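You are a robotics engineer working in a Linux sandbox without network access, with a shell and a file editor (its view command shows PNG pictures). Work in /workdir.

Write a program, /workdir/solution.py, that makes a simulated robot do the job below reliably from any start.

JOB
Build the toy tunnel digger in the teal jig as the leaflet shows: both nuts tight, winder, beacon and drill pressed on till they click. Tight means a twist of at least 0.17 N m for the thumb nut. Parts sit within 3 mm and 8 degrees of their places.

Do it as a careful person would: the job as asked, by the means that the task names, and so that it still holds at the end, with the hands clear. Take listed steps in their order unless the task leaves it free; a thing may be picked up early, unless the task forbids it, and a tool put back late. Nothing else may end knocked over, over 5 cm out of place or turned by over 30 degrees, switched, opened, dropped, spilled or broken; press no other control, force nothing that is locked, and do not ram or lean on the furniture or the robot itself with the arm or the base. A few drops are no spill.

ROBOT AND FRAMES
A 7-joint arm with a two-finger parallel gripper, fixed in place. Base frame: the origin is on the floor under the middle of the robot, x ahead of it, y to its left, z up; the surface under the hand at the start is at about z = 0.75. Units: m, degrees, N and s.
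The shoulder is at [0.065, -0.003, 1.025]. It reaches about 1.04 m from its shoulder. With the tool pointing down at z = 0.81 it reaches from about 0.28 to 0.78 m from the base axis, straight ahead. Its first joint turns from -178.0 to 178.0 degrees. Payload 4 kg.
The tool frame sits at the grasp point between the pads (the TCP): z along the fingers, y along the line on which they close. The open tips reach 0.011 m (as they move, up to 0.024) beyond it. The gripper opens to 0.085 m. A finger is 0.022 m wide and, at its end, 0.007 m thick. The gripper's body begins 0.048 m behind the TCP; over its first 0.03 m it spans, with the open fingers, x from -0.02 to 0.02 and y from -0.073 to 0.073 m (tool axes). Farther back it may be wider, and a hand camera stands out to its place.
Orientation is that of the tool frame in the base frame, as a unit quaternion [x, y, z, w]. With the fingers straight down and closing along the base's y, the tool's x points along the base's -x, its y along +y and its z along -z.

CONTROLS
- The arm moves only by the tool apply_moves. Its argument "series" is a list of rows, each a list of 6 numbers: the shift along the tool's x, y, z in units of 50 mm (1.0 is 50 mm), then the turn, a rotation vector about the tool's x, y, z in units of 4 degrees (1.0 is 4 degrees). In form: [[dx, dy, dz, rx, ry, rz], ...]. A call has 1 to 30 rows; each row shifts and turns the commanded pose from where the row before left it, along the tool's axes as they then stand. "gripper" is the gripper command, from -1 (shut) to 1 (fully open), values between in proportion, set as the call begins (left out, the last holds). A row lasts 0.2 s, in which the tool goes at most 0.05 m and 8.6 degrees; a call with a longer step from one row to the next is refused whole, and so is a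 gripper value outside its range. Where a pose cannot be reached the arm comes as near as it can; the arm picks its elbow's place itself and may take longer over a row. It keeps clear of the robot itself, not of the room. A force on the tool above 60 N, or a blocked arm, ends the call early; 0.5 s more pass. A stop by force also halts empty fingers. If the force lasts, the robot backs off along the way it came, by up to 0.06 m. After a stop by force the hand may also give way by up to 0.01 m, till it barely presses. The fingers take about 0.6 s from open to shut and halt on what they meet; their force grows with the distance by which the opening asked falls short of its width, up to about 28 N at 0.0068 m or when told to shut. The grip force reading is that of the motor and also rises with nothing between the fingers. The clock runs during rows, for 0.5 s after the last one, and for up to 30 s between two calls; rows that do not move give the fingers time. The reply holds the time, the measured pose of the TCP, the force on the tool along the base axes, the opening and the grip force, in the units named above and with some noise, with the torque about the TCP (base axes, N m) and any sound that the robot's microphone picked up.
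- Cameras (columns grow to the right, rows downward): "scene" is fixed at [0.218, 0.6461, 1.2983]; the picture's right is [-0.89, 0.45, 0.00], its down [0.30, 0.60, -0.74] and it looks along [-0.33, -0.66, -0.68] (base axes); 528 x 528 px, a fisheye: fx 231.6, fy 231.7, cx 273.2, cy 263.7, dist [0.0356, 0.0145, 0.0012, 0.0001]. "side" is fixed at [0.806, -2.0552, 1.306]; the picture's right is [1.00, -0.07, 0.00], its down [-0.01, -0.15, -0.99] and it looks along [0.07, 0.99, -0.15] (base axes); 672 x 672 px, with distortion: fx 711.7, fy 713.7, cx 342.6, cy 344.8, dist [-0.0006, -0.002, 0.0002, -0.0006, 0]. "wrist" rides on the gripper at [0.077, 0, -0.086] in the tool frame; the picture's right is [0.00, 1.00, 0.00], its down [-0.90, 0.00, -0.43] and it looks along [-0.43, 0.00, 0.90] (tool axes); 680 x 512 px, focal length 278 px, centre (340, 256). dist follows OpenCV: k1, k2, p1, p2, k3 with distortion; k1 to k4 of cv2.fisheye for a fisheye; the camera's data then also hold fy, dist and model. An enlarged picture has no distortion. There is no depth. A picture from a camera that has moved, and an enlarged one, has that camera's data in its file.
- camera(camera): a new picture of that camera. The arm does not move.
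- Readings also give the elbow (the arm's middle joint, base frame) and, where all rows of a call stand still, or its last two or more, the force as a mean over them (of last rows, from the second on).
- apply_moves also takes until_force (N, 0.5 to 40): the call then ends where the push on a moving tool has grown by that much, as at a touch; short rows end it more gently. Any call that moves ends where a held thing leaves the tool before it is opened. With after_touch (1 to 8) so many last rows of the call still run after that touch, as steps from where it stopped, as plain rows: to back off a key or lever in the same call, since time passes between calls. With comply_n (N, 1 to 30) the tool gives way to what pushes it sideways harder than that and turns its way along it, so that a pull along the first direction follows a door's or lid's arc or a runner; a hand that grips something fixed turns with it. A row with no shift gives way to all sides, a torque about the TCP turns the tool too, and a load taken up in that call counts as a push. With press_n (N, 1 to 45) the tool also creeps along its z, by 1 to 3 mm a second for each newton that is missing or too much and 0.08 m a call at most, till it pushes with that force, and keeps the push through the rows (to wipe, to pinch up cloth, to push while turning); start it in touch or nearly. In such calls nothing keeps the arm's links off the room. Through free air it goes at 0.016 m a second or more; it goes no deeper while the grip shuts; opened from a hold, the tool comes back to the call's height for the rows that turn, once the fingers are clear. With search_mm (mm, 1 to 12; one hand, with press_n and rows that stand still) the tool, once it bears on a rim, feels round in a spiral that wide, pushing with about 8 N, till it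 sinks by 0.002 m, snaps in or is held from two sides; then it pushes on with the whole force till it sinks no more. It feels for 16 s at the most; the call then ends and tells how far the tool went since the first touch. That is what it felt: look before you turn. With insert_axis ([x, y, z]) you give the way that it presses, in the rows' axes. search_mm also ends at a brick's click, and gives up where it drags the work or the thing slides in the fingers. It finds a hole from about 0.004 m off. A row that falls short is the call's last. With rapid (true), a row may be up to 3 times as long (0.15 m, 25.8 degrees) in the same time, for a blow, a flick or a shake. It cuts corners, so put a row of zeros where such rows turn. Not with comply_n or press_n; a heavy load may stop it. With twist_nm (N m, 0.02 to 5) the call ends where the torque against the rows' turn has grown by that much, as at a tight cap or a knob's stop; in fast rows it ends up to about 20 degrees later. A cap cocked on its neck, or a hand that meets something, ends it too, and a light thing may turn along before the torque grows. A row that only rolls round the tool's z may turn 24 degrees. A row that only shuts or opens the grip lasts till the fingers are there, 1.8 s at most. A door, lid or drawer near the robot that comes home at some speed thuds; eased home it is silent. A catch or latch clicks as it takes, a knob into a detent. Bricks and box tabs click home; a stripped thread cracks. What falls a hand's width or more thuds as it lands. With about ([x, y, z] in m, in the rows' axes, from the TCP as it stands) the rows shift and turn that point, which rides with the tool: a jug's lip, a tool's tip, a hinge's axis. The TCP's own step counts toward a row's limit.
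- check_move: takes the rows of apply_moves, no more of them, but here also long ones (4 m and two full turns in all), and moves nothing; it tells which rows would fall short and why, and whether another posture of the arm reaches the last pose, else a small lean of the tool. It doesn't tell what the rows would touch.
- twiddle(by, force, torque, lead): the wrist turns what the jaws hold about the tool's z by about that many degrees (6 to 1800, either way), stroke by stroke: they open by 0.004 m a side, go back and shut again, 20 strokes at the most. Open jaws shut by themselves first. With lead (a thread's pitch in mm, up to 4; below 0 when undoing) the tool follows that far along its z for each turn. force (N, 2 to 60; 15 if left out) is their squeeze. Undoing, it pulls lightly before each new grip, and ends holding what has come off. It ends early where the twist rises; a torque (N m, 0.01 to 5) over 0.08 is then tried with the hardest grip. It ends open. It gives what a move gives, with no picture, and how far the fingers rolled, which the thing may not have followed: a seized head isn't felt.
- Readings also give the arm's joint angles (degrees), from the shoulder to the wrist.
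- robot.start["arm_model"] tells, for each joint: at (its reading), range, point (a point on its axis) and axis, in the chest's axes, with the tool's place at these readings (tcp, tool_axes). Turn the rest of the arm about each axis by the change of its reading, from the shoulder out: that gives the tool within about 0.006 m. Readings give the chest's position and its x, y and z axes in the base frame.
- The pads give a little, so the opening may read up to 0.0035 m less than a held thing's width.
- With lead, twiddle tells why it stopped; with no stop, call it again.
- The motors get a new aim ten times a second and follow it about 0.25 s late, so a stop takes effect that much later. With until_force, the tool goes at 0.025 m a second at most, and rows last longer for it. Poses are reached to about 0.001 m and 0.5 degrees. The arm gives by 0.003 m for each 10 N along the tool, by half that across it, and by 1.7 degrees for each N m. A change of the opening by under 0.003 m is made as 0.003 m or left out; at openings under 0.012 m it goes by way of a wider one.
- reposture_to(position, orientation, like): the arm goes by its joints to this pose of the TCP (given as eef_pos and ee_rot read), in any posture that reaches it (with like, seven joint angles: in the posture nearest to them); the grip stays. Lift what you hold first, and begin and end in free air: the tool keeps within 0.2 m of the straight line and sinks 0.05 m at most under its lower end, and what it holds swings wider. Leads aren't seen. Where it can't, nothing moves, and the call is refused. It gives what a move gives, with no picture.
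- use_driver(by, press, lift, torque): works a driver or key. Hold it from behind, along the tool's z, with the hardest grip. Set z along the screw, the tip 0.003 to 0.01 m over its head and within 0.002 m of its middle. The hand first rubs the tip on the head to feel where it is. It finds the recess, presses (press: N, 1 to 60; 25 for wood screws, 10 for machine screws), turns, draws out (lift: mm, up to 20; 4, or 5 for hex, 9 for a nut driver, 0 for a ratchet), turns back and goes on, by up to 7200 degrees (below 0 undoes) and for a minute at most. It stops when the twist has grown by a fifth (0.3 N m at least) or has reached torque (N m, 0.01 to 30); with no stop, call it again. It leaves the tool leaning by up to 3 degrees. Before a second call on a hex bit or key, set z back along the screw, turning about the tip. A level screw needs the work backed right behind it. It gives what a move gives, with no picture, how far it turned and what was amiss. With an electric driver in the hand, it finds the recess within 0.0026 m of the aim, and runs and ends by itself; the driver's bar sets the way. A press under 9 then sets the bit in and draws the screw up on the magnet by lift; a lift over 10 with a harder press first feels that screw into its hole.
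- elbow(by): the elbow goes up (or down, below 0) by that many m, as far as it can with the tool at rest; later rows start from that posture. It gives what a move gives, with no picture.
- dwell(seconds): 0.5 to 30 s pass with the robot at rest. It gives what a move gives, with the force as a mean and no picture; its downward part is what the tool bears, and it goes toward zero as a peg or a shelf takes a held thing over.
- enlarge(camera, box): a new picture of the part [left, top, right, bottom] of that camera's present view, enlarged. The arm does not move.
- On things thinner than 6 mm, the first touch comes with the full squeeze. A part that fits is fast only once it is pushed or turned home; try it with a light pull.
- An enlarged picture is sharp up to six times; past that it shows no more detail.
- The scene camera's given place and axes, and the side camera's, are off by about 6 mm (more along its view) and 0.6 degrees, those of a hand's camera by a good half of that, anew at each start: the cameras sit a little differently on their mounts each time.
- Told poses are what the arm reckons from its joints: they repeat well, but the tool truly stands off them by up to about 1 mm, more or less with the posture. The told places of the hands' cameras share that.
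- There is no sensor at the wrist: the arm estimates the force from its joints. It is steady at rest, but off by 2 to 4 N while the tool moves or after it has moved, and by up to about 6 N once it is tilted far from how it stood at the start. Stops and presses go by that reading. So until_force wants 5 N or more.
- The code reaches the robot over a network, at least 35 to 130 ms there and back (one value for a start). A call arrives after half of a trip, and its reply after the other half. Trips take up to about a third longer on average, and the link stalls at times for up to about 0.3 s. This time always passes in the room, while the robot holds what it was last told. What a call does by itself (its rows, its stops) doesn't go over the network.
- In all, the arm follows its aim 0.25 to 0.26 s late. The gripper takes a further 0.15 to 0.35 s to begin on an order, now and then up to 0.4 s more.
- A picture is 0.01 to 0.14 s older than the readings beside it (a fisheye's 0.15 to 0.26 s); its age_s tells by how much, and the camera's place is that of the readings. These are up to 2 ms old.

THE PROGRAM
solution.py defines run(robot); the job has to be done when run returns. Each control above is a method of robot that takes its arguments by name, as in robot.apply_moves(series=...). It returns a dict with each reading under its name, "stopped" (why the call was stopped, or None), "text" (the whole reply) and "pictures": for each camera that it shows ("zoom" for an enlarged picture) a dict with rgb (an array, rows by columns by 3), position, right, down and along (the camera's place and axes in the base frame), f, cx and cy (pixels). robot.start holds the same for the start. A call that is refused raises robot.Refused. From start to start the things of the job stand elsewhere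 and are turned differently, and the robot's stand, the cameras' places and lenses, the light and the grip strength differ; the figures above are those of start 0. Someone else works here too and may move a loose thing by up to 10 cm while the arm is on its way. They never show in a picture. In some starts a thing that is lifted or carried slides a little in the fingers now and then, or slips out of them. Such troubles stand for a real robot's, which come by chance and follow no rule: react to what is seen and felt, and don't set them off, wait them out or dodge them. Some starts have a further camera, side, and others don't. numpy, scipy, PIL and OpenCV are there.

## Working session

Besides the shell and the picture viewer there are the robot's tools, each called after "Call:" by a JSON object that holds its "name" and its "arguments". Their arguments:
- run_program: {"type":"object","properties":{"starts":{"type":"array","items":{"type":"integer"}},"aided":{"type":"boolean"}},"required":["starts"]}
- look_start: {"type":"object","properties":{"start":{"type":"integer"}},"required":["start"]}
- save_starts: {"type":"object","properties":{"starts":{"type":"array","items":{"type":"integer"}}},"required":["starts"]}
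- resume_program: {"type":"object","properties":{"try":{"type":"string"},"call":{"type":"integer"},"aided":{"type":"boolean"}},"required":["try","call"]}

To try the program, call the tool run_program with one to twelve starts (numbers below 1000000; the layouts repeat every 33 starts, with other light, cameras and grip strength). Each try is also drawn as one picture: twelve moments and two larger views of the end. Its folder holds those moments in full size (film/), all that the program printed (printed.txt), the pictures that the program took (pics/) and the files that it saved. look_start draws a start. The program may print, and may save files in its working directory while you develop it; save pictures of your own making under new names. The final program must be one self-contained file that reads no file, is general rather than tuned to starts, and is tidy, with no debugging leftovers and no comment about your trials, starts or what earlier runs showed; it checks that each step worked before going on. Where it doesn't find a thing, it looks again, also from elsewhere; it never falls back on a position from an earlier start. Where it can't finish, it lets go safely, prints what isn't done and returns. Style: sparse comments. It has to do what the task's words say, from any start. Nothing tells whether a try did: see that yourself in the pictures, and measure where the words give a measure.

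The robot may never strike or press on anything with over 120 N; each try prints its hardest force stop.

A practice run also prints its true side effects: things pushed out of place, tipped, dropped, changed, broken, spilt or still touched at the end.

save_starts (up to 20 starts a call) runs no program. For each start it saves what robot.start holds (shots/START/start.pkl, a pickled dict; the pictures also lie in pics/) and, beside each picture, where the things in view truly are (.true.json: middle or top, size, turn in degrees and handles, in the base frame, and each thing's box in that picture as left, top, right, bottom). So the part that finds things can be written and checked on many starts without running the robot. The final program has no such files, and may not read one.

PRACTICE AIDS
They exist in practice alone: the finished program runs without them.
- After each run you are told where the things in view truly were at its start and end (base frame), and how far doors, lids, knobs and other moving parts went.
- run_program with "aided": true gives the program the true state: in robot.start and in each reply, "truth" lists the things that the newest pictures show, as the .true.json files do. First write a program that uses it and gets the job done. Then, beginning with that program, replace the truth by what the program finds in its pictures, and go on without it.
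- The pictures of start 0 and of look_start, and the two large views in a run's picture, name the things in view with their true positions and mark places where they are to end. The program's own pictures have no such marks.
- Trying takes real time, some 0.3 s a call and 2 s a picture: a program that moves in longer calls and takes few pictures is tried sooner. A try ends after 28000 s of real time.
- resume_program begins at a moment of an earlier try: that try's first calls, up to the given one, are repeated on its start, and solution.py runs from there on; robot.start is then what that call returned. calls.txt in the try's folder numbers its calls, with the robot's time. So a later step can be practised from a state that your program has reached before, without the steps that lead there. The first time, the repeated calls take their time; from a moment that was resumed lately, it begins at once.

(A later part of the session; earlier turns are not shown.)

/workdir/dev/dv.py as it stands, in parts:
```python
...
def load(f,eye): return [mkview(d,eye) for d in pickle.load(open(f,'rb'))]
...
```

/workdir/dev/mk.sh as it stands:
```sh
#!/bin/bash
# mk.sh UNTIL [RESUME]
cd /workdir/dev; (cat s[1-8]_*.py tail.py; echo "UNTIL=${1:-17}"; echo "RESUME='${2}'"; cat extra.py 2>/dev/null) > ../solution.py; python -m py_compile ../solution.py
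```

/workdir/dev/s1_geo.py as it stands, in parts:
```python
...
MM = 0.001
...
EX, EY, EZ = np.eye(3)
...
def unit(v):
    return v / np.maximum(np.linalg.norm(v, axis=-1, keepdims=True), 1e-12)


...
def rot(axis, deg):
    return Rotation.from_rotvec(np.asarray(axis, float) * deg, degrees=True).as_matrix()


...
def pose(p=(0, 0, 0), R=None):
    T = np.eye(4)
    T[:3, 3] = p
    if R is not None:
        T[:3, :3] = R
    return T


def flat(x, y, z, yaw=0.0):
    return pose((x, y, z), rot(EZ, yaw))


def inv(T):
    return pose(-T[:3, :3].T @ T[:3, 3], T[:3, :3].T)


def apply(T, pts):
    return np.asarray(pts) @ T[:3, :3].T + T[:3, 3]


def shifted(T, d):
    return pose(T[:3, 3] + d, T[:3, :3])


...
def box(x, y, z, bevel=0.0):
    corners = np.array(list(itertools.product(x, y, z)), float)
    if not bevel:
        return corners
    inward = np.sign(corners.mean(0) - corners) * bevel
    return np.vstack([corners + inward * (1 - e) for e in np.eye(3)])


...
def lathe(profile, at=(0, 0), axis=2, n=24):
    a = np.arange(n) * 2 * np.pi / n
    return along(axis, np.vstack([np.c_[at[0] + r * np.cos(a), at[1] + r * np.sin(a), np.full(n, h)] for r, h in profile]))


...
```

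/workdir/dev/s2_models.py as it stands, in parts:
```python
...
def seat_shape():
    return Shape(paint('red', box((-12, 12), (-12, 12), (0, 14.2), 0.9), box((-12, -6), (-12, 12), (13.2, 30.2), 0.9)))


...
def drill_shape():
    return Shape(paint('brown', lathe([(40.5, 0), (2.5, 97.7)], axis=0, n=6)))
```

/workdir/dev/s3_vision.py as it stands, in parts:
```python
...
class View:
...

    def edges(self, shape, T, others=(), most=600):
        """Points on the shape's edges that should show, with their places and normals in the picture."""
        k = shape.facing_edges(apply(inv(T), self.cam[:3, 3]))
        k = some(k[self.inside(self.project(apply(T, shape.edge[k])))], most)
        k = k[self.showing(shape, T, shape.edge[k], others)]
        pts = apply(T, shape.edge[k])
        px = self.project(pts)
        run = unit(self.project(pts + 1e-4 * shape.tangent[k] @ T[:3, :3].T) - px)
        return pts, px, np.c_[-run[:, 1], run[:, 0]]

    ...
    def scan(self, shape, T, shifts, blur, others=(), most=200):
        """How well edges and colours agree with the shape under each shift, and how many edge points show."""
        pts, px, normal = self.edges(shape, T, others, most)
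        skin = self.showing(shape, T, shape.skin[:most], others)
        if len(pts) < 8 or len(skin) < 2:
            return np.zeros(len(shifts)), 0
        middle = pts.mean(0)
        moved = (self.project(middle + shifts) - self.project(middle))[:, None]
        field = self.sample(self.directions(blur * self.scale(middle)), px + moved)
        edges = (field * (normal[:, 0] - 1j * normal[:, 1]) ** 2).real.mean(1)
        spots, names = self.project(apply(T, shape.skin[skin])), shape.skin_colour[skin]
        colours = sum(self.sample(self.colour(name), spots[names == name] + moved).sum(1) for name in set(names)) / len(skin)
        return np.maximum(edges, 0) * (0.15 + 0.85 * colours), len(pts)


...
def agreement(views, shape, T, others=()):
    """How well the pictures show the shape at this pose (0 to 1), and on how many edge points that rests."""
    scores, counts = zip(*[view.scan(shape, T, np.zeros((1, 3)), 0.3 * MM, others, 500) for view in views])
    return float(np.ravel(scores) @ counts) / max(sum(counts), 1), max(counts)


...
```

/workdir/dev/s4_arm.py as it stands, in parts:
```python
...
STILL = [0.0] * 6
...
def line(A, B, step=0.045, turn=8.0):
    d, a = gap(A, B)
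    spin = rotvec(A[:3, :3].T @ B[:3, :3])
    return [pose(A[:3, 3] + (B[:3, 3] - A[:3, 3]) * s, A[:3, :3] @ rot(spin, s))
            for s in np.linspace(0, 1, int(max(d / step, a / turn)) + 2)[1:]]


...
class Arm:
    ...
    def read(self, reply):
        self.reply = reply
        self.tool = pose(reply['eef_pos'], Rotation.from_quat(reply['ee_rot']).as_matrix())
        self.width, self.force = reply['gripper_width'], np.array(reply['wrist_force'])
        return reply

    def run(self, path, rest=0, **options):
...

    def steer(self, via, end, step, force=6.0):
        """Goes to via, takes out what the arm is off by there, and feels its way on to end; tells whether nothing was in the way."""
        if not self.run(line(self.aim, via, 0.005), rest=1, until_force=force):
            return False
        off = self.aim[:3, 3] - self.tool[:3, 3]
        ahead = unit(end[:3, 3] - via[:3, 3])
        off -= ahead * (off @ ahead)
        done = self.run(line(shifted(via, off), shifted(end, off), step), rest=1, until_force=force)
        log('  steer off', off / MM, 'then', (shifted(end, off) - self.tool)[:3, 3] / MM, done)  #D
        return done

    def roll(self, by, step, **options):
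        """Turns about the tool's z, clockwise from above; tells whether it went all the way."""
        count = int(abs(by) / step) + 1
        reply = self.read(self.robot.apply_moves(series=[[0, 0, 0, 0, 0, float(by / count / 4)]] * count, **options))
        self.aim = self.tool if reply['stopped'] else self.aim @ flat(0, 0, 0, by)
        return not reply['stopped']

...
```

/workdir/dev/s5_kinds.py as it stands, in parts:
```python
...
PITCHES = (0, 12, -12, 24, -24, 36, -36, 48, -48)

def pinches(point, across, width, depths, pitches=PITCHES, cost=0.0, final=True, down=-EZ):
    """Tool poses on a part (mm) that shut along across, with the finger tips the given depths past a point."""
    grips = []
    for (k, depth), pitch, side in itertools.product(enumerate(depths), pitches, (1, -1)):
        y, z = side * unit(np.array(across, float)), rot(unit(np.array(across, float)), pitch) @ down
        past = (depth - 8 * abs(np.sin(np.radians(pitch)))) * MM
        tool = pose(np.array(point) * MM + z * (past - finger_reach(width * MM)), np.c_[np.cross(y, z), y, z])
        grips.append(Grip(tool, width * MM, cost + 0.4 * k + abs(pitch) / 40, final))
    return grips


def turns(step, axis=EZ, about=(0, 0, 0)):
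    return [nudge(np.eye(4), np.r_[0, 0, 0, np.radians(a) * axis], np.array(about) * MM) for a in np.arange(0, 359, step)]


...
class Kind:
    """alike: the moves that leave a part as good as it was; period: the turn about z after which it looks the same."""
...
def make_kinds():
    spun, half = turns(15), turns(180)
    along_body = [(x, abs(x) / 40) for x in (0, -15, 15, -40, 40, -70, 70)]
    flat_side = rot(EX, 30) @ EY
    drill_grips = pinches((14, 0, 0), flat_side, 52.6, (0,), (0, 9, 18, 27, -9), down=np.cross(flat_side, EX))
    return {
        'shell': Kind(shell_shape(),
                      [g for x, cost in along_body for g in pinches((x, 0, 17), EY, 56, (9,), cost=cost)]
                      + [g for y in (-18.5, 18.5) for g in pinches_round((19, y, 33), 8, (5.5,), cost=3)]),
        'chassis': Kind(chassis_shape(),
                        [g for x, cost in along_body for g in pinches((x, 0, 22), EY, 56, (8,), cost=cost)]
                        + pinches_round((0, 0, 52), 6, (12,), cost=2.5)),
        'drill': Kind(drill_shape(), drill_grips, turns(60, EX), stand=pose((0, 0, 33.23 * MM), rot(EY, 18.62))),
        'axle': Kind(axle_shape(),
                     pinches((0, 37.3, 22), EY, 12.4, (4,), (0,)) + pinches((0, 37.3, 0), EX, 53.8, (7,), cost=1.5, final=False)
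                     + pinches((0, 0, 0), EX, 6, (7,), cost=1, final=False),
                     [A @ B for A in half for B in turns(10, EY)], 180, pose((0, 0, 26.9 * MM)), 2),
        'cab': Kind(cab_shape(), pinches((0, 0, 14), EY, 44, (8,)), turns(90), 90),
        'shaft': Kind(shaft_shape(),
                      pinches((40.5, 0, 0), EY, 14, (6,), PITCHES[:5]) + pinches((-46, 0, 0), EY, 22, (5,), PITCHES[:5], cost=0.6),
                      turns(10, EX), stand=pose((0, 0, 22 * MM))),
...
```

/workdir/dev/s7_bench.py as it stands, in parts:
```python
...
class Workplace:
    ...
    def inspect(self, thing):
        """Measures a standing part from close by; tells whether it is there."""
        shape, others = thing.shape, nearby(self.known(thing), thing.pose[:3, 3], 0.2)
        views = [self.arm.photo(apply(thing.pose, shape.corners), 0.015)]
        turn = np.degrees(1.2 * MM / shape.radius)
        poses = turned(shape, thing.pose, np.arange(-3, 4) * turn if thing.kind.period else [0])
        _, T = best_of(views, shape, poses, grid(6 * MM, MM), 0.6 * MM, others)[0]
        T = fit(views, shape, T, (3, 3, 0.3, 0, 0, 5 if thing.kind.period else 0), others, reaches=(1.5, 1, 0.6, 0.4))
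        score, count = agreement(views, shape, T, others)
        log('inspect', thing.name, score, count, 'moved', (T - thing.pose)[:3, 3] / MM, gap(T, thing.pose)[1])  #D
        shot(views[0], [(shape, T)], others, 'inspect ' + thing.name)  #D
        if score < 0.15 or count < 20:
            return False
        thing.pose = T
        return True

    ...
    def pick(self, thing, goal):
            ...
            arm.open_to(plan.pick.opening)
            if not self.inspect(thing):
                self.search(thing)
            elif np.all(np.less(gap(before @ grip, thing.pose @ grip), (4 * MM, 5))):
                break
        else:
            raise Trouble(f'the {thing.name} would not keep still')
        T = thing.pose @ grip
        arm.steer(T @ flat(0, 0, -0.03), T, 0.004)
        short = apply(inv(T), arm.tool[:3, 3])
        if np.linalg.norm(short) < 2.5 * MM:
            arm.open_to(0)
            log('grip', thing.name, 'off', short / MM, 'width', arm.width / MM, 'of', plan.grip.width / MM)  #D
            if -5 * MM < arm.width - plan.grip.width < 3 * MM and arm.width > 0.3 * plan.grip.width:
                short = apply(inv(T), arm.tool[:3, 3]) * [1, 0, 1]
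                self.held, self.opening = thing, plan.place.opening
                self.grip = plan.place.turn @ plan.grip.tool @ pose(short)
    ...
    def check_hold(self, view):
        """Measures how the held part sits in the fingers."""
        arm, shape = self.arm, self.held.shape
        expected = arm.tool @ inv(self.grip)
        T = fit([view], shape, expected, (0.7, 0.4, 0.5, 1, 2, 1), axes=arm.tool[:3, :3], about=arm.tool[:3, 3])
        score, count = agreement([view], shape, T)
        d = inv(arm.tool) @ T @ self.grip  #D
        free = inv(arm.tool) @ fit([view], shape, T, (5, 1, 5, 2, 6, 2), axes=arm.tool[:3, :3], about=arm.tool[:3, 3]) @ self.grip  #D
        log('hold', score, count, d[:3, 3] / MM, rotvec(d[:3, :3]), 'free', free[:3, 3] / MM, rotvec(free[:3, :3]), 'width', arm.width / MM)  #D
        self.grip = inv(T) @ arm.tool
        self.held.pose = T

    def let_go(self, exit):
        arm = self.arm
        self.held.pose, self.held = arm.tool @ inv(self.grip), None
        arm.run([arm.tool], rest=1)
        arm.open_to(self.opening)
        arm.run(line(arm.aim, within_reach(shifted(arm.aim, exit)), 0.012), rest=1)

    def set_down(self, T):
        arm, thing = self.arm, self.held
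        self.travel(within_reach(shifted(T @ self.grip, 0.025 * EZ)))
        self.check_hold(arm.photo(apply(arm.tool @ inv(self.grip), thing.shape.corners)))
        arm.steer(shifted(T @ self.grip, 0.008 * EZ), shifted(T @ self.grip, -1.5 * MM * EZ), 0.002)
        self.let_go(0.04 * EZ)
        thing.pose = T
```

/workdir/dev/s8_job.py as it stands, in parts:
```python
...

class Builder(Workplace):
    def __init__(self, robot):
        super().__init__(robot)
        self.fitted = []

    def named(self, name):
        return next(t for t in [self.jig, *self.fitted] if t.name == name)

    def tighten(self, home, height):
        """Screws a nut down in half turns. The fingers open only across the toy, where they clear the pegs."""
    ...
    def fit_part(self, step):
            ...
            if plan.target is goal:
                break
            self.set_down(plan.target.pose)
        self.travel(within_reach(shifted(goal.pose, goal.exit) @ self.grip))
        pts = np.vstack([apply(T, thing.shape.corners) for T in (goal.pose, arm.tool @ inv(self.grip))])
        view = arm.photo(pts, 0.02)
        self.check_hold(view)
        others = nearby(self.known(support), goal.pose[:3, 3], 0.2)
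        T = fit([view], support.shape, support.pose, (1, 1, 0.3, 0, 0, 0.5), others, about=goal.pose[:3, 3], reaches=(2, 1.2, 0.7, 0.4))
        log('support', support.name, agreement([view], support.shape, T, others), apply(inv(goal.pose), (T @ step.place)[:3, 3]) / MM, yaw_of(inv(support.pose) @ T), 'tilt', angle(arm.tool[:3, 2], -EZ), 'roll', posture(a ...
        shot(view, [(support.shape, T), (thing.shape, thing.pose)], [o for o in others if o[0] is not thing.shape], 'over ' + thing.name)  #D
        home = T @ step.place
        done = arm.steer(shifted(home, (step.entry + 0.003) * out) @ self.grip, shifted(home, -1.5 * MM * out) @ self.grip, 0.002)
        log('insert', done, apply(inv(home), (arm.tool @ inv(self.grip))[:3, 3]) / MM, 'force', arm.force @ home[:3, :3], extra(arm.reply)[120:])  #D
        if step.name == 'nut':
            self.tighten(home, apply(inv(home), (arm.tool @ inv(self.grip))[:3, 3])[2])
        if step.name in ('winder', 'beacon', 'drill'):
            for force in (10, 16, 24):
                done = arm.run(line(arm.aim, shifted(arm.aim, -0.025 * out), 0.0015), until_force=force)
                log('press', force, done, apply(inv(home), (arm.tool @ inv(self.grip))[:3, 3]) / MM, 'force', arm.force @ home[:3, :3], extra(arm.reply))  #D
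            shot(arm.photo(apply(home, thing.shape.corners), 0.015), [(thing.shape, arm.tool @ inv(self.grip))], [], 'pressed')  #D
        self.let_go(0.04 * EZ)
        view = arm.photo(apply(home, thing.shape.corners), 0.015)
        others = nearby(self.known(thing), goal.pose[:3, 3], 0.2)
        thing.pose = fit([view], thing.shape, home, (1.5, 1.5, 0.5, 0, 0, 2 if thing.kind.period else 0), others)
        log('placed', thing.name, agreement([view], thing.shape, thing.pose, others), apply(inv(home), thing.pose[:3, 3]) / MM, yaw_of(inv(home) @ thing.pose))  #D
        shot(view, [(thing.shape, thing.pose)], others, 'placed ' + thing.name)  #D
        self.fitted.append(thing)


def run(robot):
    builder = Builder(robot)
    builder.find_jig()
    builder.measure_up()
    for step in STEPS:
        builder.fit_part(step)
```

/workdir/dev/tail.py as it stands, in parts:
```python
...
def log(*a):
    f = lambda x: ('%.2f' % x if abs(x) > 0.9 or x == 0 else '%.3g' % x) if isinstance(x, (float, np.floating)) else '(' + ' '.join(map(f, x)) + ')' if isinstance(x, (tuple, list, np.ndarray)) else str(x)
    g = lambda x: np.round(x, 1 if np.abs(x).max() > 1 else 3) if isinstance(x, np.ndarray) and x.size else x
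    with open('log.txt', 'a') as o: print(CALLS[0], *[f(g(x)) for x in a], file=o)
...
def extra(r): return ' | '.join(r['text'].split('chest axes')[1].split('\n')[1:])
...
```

View /workdir/pics/m.png

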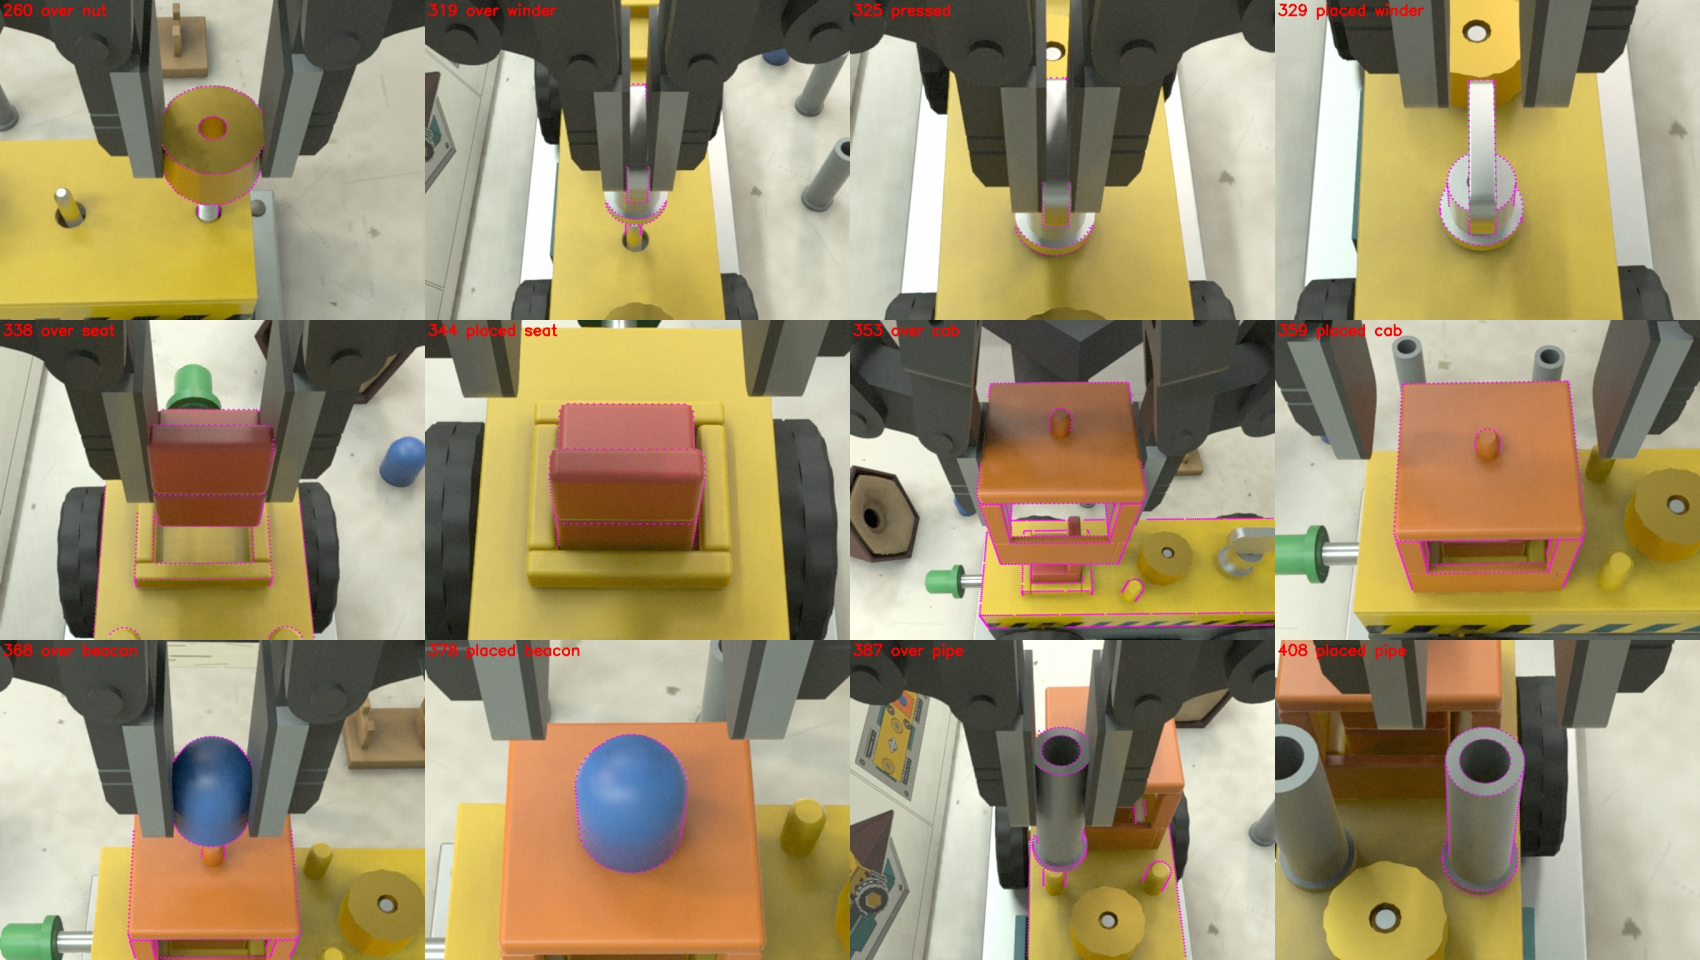

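```bash
cd /workdir/dev; python - <<'EOF'
def sub(f,a,b,n=1):
    s=open(f).read(); assert a in s,(f,a); open(f,'w').write(s.replace(a,b))
sub('s2_models.py',"box((-12, -6), (-12, 12), (13.2, 30.2), 0.9)","box((-12, -6), (-12, 12), (0, 30.2), 0.9)")
sub('s3_vision.py',"def edges(self, shape, T, others=(), most=600):","def edges(self, shape, T, others=(), most=2500):")
sub('s3_vision.py',"0.3 * MM, others, 500)","0.3 * MM, others, 2500)")
sub('s3_vision.py',"shape.skin[:most], others)","shape.skin[:min(most, 600)], others)")
sub('s5_kinds.py',"""    flat_side = rot(EX, 30) @ EY
    drill_grips = pinches((14, 0, 0), flat_side, 52.6, (0,), (0, 9, 18, 27, -9), down=np.cross(flat_side, EX))
""","")
sub('s5_kinds.py',"Kind(drill_shape(), drill_grips, turns(60, EX), stand=pose((0, 0, 33.23 * MM), rot(EY, 18.62))),",
 """Kind(drill_shape(), pinches((3, 0, 0), EY, 70.1, (2, -3), (0, 9, -9, 18, -18)), turns(60, EX),
                      stand=pose((0, 0, 33.23 * MM), rot(EY, 18.62) @ rot(EX, 30))),""")
sub('s5_kinds.py',"def pinches(point, across, width, depths, pitches=PITCHES, cost=0.0, final=True, down=-EZ):","def pinches(point, across, width, depths, pitches=PITCHES, cost=0.0, final=True):")
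sub('s5_kinds.py',"y, z = side * unit(np.array(across, float)), rot(unit(np.array(across, float)), pitch) @ down","y, z = side * across, rot(across, pitch) @ -EZ")
sub('s2_models.py',"lathe([(40.5, 0), (2.5, 97.7)], axis=0, n=6)))","lathe([(40.5, 0), (2.5, 97.7)], axis=0, n=6) @ rot(EX, 30)))")
s=open('s4_arm.py').read()
a=s.index('    def steer'); b=s.index('    def roll')
s=s[:a]+'''    def feel(self, end, step=0.002, force=6.0):
        """Moves straight on till something resists; tells whether nothing did."""
        return self.run(line(self.aim, end, step), rest=1, until_force=force)

    def steer(self, via, end, fine=0):
        """Feels its way through via to end, taking out what the arm is off by sideways, up to fine more times."""
        ahead = unit(end[:3, 3] - via[:3, 3])
        off = np.zeros(3)
        for left in range(fine, -1, -1):
            goal = shifted(via, -left * MM * ahead)
            if not self.feel(shifted(goal, off), 0.005):
                return False
            miss = goal[:3, 3] - self.tool[:3, 3]
            miss -= ahead * (miss @ ahead)
            off += miss
            log('  steer miss', miss / MM)  #D
            if np.linalg.norm(miss) < 0.25 * MM:
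                break
        done = self.run(line(shifted(goal, off), shifted(end, off), 0.002 if fine else 0.004), rest=1, until_force=6)
        log('  steer end', (end - self.tool)[:3, 3] / MM, done)  #D
        return done

'''+s[b:]
s=s.replace('''        self.width, self.force = reply['gripper_width'], np.array(reply['wrist_force'])
''','''        self.width, self.force = reply['gripper_width'], np.array(reply['wrist_force'])
        self.sounds += [row for row in reply.get('text', '').splitlines() if row.startswith('heard')]
''')
open('s4_arm.py','w').write(s)
sub('s7_bench.py',"arm.steer(T @ flat(0, 0, -0.03), T, 0.004)","arm.steer(T @ flat(0, 0, -0.025), T)")
sub('s7_bench.py',"shifted(T @ self.grip, -1.5 * MM * EZ), 0.002)","shifted(T @ self.grip, -1.5 * MM * EZ))")
sub('s7_bench.py',"(3, 3, 0.3, 0, 0, 5 if","(3, 3, 0, 0, 0, 5 if")
sub('s7_bench.py',"(0.7, 0.4, 0.5, 1, 2, 1)","(0.7, 0.5, 0.05, 1, 1, 1)")
s=open('s8_job.py').read()
a=s.index('Step ='); b=s.index('class Builder')
s=s[:a]+'''# entry: how far out the part is clear of the toy; snug: where its close fit begins; stop: where it first comes to rest (mm)
Step = collections.namedtuple('Step', 'name support place entry snug stop')
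STEPS = [Step(name, support, flat(*np.array(at) * MM, yaw), *np.array(depths) * MM) for name, support, at, yaw, depths in (
    ('chassis', 'jig', (0, 0, 28.1), 0, (12, 12, 0)),
    ('axle', 'chassis', (-66, 0, 13.5), 0, (19, 19, 0)),
    ('axle', 'chassis', (66, 0, 13.5), 0, (19, 19, 0)),
    ('motor', 'chassis', (-40, 0, 3), 0, (27, 8, 0)),
    ('red gear', 'chassis', (0, 0, 19.6), 0, (50, 50, 0)),
    ('blue gear', 'chassis', (33, 0, 19.6), 180 / 14, (17, 17, 0)),
    ('shaft', 'chassis', (86, 0, 38), 0, (11, 11, 0)),
    ('shell', 'chassis', (0, 0, 30), 0, (40, 27, 0)),
    ('nut', 'chassis', (0, 0, 55.4), 0, (14, 14, 6.2)),
    ('nut', 'chassis', (-82, 0, 55.4), 0, (14, 14, 6.2)),
    ('winder', 'motor', (0, 0, 53), 0, (13, 13, 1.6)),
    ('seat', 'shell', (56, 0, 25.4), 0, (6, 6, 0)),
    ('cab', 'shell', (56, 0, 25.4), 0, (31, 6, 0)),
    ('beacon', 'cab', (0, 0, 42), 0, (7, 7, 1.3)),
    ('pipe', 'shell', (19, 18.5, 25.4), 0, (15, 15, 0)),
    ('pipe', 'shell', (19, -18.5, 25.4), 0, (15, 15, 0)),
    ('drill', 'shaft', (19, 0, 0), 0, (26, 20, 3)))]
OFFSET = np.zeros(3)  #D


'''+s[b:]
a=s.index("        done = arm.steer("); b=s.index("        self.let_go(0.04 * EZ)\n        view")
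s=s[:a]+'''        arm.sounds = []
        aimed = shifted(home, OFFSET)  #D
        done = arm.steer(shifted(aimed, (step.snug + 0.002) * out) @ self.grip, shifted(aimed, -2 * MM * out) @ self.grip, 4)
        where = lambda: apply(inv(home), (arm.tool @ inv(self.grip))[:3, 3]) / MM  #D
        short = lambda: ((arm.tool @ inv(self.grip)) - home)[:3, 3] @ out
        log('insert', done, where(), 'force', arm.force @ home[:3, :3], arm.sounds)  #D
        if short() > step.stop + 2.2 * MM:
            t0 = arm.reply['clock']  #D
            arm.read(arm.robot.apply_moves(series=[STILL] * 2, press_n=8, search_mm=4, insert_axis=list(map(float, -out @ arm.tool[:3, :3]))))
            log('search', where(), 'force', arm.force @ home[:3, :3], arm.reply['clock'] - t0, extra(arm.reply))  #D
            arm.aim = arm.tool
            for k in range(3):  #D
                arm.run([shifted(arm.aim, 1.5 * MM * out)], rest=1)  #D
                log('  back', where(), 'force', arm.force @ home[:3, :3])  #D
            arm.aim = arm.tool
        if step.name == 'nut':
            self.tighten(home, short())
        if step.name in ('winder', 'beacon', 'drill'):
            for force in (10, 16, 22, 28):
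                if not arm.sounds:
                    done = arm.feel(shifted(arm.aim, -0.025 * out), 0.0015, force)
                    log('press', force, done, where(), 'force', arm.force @ home[:3, :3], arm.sounds)  #D
'''+s[b:]
s=s.replace("(1, 1, 0.3, 0, 0, 0.5)","(1, 1, 0, 0, 0, 0.5)").replace("(1.5, 1.5, 0.5, 0, 0, 2 if","(1.5, 1.5, 0.1, 0, 0, 2 if")
open('s8_job.py','w').write(s)
EOF
python - <<'EOF'
import pickle,numpy as np,sys
sys.path.insert(0,'/workdir/dev')
from dv import *
s=pickle.load(open('/workdir/runs/016_start8/state11.pkl','rb'))
s['things']=[(n,T@pose(R=rot(EX,30)) if n=='drill' else T) for n,T in s['things']]
pickle.dump(s,open('/workdir/runs/016_start8/state11b.pkl','wb')); print(s['calls'])
EOF
echo "OFFSET=np.array([0.0018,0.0012,0])" > extra.py; ./mk.sh 17 /workdir/runs/016_start8/state11b.pkl; head -3 ../runs/016_start8/calls.txt; tail -1 ../runs/016_start8/calls.txt
```

```text
329
1 2.8 s apply_moves
2 5.6 s apply_moves
3 5.7 s camera
408 692.5 s enlarge
```

Call:
{"name": "resume_program", "arguments": {"try": "016_start8", "call": 329}}

```text
start 8: the program ran to its end; ended at 791 s after 133 calls; force stops 0; side effects: none; picture: runs/017_start8/film.png
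truly, at the start (base frame, m): black chassis middle [0.239, 0.674, 0.784], turned -43.0 degrees; wheel axle middle [0.124, 0.643, 0.777], turned -39.0 degrees; wheel axle middle [0.194, 0.584, 0.777], turned -45.0 degrees; white motor middle [0.161, 0.48, 0.782], turned 88.0 degrees; red gear middle [0.051, 0.568, 0.761], turned -156.0 degrees; blue gear middle [0.259, 0.504, 0.761], turned -25.0 degrees; green shaft middle [0.267, 0.404, 0.772], turned 48.0 degrees; yellow shell middle [0.758, 0.341, 0.77], turned -102.0 degrees; exhaust pipe middle [0.345, 0.393, 0.773], turned -47.0 degrees; exhaust pipe middle [0.387, 0.342, 0.773], turned -2.0 degrees; red seat middle [0.546, 0.409, 0.765], turned -55.0 degrees; orange cab middle [0.502, 0.164, 0.774], turned 145.0 degrees; thumb nut middle [0.383, 0.261, 0.757], turned 51.0 degrees; thumb nut middle [0.305, 0.335, 0.757], turned -24.0 degrees; blue beacon middle [0.427, 0.323, 0.76], turned -64.0 degrees; silver winder middle [0.644, 0.157, 0.766], turned -169.0 degrees
truly, at the end (base frame, m): black chassis middle [0.399, 0.485, 0.812], turned -44.0 degrees; wheel axle middle [0.447, 0.439, 0.792], turned -44.0 degrees; wheel axle middle [0.352, 0.532, 0.792], turned -43.0 degrees; green shaft middle [0.461, 0.426, 0.816], turned 48.0 degrees; yellow shell middle [0.398, 0.485, 0.828], turned -45.0 degrees; exhaust pipe middle [0.425, 0.485, 0.857], turned 27.0 degrees; exhaust pipe middle [0.399, 0.459, 0.857], turned 94.0 degrees; red seat middle [0.438, 0.446, 0.849], turned -44.0 degrees; orange cab middle [0.439, 0.445, 0.858], turned 135.0 degrees; thumb nut middle [0.341, 0.543, 0.847], turned -85.0 degrees; thumb nut middle [0.399, 0.485, 0.841], turned 32.0 degrees; blue beacon middle [0.439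, 0.445, 0.886], turned -34.0 degrees; silver winder middle [0.371, 0.513, 0.851], turned -46.0 degrees; brown drill middle [0.509, 0.379, 0.814], turned -134.0 degrees; leaflet middle [0.536, 0.606, 0.883], turned -46.0 degrees; shaft rest middle [0.255, 0.415, 0.762], turned -43.0 degrees
```

```bash
cd /workdir/runs; cat 017*/log.txt | sed 's/stopped in row [0-9]*: the force on the tool changed by as much as was asked; the commanded pose now lies on the row.s line, as far along as the tool got/STOP/' | cut -c1-330
```

```text
329 === step 11 seat clock 566.40 real 318.94
329 plan seat 3.14 0.00 1.07 2.07 True tilt 0.00 roll 85.14
332 inspect seat 0.712 178 moved (-0.614 -0.49 -0.00) 0.351
333   steer miss (0.326 -0.007 0.00)
334   steer end (-0.1 0.6 1.70) True
335 grip seat off (-0.5 -0.3 1.70) width 23.90 of 24.00
338 hold 0.586 95 (-0.703 -0.351 0.003) (0.405 -0.345 -0.182) free (-1.10 -0.8 0.5) (-0.131 -0.233 -0.573) width 23.90
338 support shell (0.737 204) (-0.365 -0.662 -0.00) 0.382 tilt 0.324 roll 85.91
339   steer miss (0.183 0.385 0.00)
340   steer miss (0.183 0.385 0.00)
341   steer miss (0.183 -0.615 0.00)
342   steer miss (-0.717 0.785 0.00)
343   steer miss (0.283 0.285 0.00)
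344   steer end (-0.1 -1.00 -6.40) False
344 insert False (-0.2 2.80 4.40) force (1.80 0.3 2.60) ()
345 search (0.7 -2.00 -1.80) force (0.492 -0.358 0.2) 5.40 stopped in row 2: it sank and bears again, or is held from two sides; the commanded pose is now the measured one
346   back (0.7 -2.00 -0.6) force (0.422 -0.287 -0.2)
347   back (0.6 -1.90 1.50) force (0.489 -0.641 -0.9)
348   back (0.6 -1.90 2.50) force (0.276 -0.71 -0.9)
352 placed seat (0.364 122) (-0.9 -1.30 0.00) 0.214
352 === step 12 cab clock 600.30 real 359.94
352 plan cab 0.861 0.00 0.0863 0.774 True tilt 0.00 roll 34.50
355 inspect cab 0.782 393 moved (-0.31 -0.001 0.00) 0.258
356   steer miss (0.062 -0.38 -0.00)
357   steer end (-0.438 0.12 0.603) True
358 grip cab off (0.152 0.428 0.603) width 44.00 of 44.00
361 hold 0.615 384 (-0.567 0.136 -0.026) (0.033 0.604 -0.112) free (-0.14 0.199 -0.858) (0.143 0.166 -0.054) width 44.00
361 support shell (0.571 555) (0.1 -1.20 -0.00) -0.265 tilt 0.256 roll -4.38
362   steer miss (-0.896 0.303 0.00)
363   steer miss (0.204 -0.197 0.00)
364   steer miss (0.004 -0.197 0.00)
365   steer end (0.1 -0.1 -5.90) False
365 insert False (0.2 2.20 3.90) force (-0.6 -0.2 2.50) ()
366 search (-1.40 3.00 3.90) force (3.30 -0.1 6.20) 17.20 
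367   back (-1.30 2.70 3.90) force (3.00 0.7 5.40)
368   back (-1.40 2.40 3.90) force (2.80 1.60 2.50)
369   back (-1.50 2.30 4.00) force (2.90 1.80 1.30)
373 placed cab (0.0622 338) (-0.073 -0.442 -0.003) 0.32
373 === step 13 beacon clock 647.50 real 428.37
373 plan beacon 1.13 0.00 0.0883 1.05 True tilt 0.00 roll -26.31
376 inspect beacon 0.808 80 moved (-0.64 -0.664 0.00) 7.01e-09
377   steer miss (3.10 -1.20 0.00)
378   steer end (-0.7 -0.2 1.00) True
379 grip beacon off (0.8 -0.00 1.00) width 17.70 of 18.00
382 hold 0.803 48 (-0.832 0.182 -0.016) (-0.2 1.30 0.00) free (-0.36 0.197 -0.784) (-0.3 1.60 0.1) width 17.70
382 support cab (0.277 172) (-0.97 0.346 -0.00) 0.0617 tilt 0.324 roll -4.48
383   steer miss (2.60 -1.40 0.00)
384   steer miss (-0.531 -0.27 0.00)
385   steer miss (-0.231 0.13 0.00)
386   steer miss (-0.331 0.13 0.00)
387   steer miss (0.97 0.03 0.00)
388   steer end (-0.6 -0.4 -9.10) False
388 insert False (0.5 2.90 7.10) force (0.353 -0.072 0.8) ()
389 search (-0.00 2.40 -0.3) force (0.7 -0.3 2.50) 7.80 stopped in row 2: it sank and bears again, or is held from two sides; the commanded pose is now the measured one
390   back (-0.2 2.50 0.6) force (0.711 0.845 0.9)
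391   back (-0.2 2.70 1.90) force (0.569 0.704 0.6)
392   back (-0.1 2.80 3.90) force (-0.066 0.92 0.2)
393 press 10 False (0.1 2.70 -1.00) force (0.491 -0.78 0.7) (heard: snap)
397 placed beacon (0.292 80) (-0.346 0.567 0.012) 8.46e-10
397 === step 14 pipe clock 687.20 real 481.24
397 plan pipe 0.97 0.00 0.0147 0.96 True tilt 0.00 roll 5.89
400 inspect pipe 0.843 204 moved (-0.322 -0.249 0.00) 3.76e-08
401   steer miss (-0.043 -0.195 -0.00)
402   steer end (-0.343 -0.295 0.674) True
403 grip pipe off (0.427 0.149 0.674) width 13.30 of 14.00
406 hold 0.659 120 (0.576 -0.92 -0.005) (0.214 0.02 0.077) free (1.50 -0.9 -1.00) (-0.001 -0.102 0.135) width 13.30
406 support shell (0.584 141) (0.14 -0.763 -0.00) 0.193 tilt 0.344 roll 82.08
407   steer miss (0.036 0.407 0.00)
408   steer miss (-0.364 -0.893 0.00)
409   steer miss (0.136 0.307 0.00)
410   steer miss (0.336 0.207 0.00)
411   steer miss (0.536 0.307 0.00)
412   steer end (-1.20 -0.7 -14.90) False
412 insert False (0.7 3.40 12.90) force (1.10 0.1 -0.6) ()
413 search (-1.60 0.2 -1.10) force (1.60 0.1 2.00) 6.20 stopped in row 2: it sank and bears again, or is held from two sides; the commanded pose is now the measured one
414   back (-1.60 0.2 -0.00) force (1.10 0.1 1.80)
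415   back (-1.80 0.1 2.30) force (0.499 0.633 0.7)
416   back (-1.60 0.3 3.30) force (0.99 0.842 0.4)
420 placed pipe (0.858 182) (-1.40 0.3 0.00) -1.43e-09
420 === step 15 pipe clock 722.30 real 528.73
420 plan pipe 0.95 0.00 0.00329 0.95 True tilt 0.00 roll -1.32
423 inspect pipe 0.845 204 moved (0.004 -0.657 0.00) 4.02e-08
424   steer miss (0.32 0.036 0.00)
425   steer end (-0.4 0.5 1.10) True
426 grip pipe off (-0.1 0.6 1.10) width 13.90 of 14.00
429 hold 0.644 137 (0.6 -1.00 -0.00) (-0.224 0.407 -0.29) free (1.60 -1.00 -1.20) (-0.3 -0.2 -1.10) width 13.90
429 support shell (0.601 80) (0.531 -0.95 -0.00) 0.4 tilt 0.256 roll 81.77
430   steer miss (0.321 0.693 0.00)
431   steer miss (-0.179 -0.107 0.00)
432   steer end (-0.2 -0.4 -15.00) False
432 insert False (0.3 2.70 13.00) force (0.3 -0.6 1.80) ()
433 search (-1.80 -1.50 -0.9) force (0.5 -0.1 1.80) 6.20 stopped in row 2: it sank and bears again, or is held from two sides; the commanded pose is now the measured one
434   back (-2.10 -1.10 -0.1) force (0.9 -0.1 1.30)
435   back (-1.80 -1.10 2.10) force (1.30 -0.4 0.8)
436   back (-1.80 -0.9 3.10) force (1.10 -1.10 0.3)
440 placed pipe (0.497 183) (-0.5 -1.10 0.00) 9.65e-10
440 === step 16 drill clock 756.10 real 568.32
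440 plan drill 1.08 0.00 0.618 0.461 True tilt 34.85 roll 14.95
444 inspect drill 0.743 246 moved (-0.1 -1.70 0.00) 0.0143
445   steer miss (-0.581 0.05 -0.078)
446   steer end (0.581 -0.037 -0.071) True
447 grip drill off (-0.437 0.369 -0.13) width 70.70 of 70.10
451 hold 0.733 246 (0.049 0.846 0.033) (-0.3 -1.20 -0.3) free (-0.088 0.852 0.255) (-0.325 -0.747 -0.263) width 70.70
451 support shaft (0.124 9) (0.00 0.188 0.00) -0.0131 tilt 0.115 roll -84.93
452   steer miss (0.195 0.198 -0.062)
453   steer miss (-0.453 -0.46 0.238)
454   steer miss (-0.11 -0.112 -0.662)
455   steer miss (0.38 0.386 0.038)
456   steer miss (0.174 0.177 0.238)
457   steer end (-0.793 0.593 0.038) True
457 insert True (-0.6 2.20 -0.00) force (-0.425 -0.138 0.6) ()
458 press 10 False (-1.50 2.30 0.9) force (0.5 -0.1 2.20) (heard: snap)
462 placed drill (0.613 246) (-0.5 1.80 -0.3) -0.171
```

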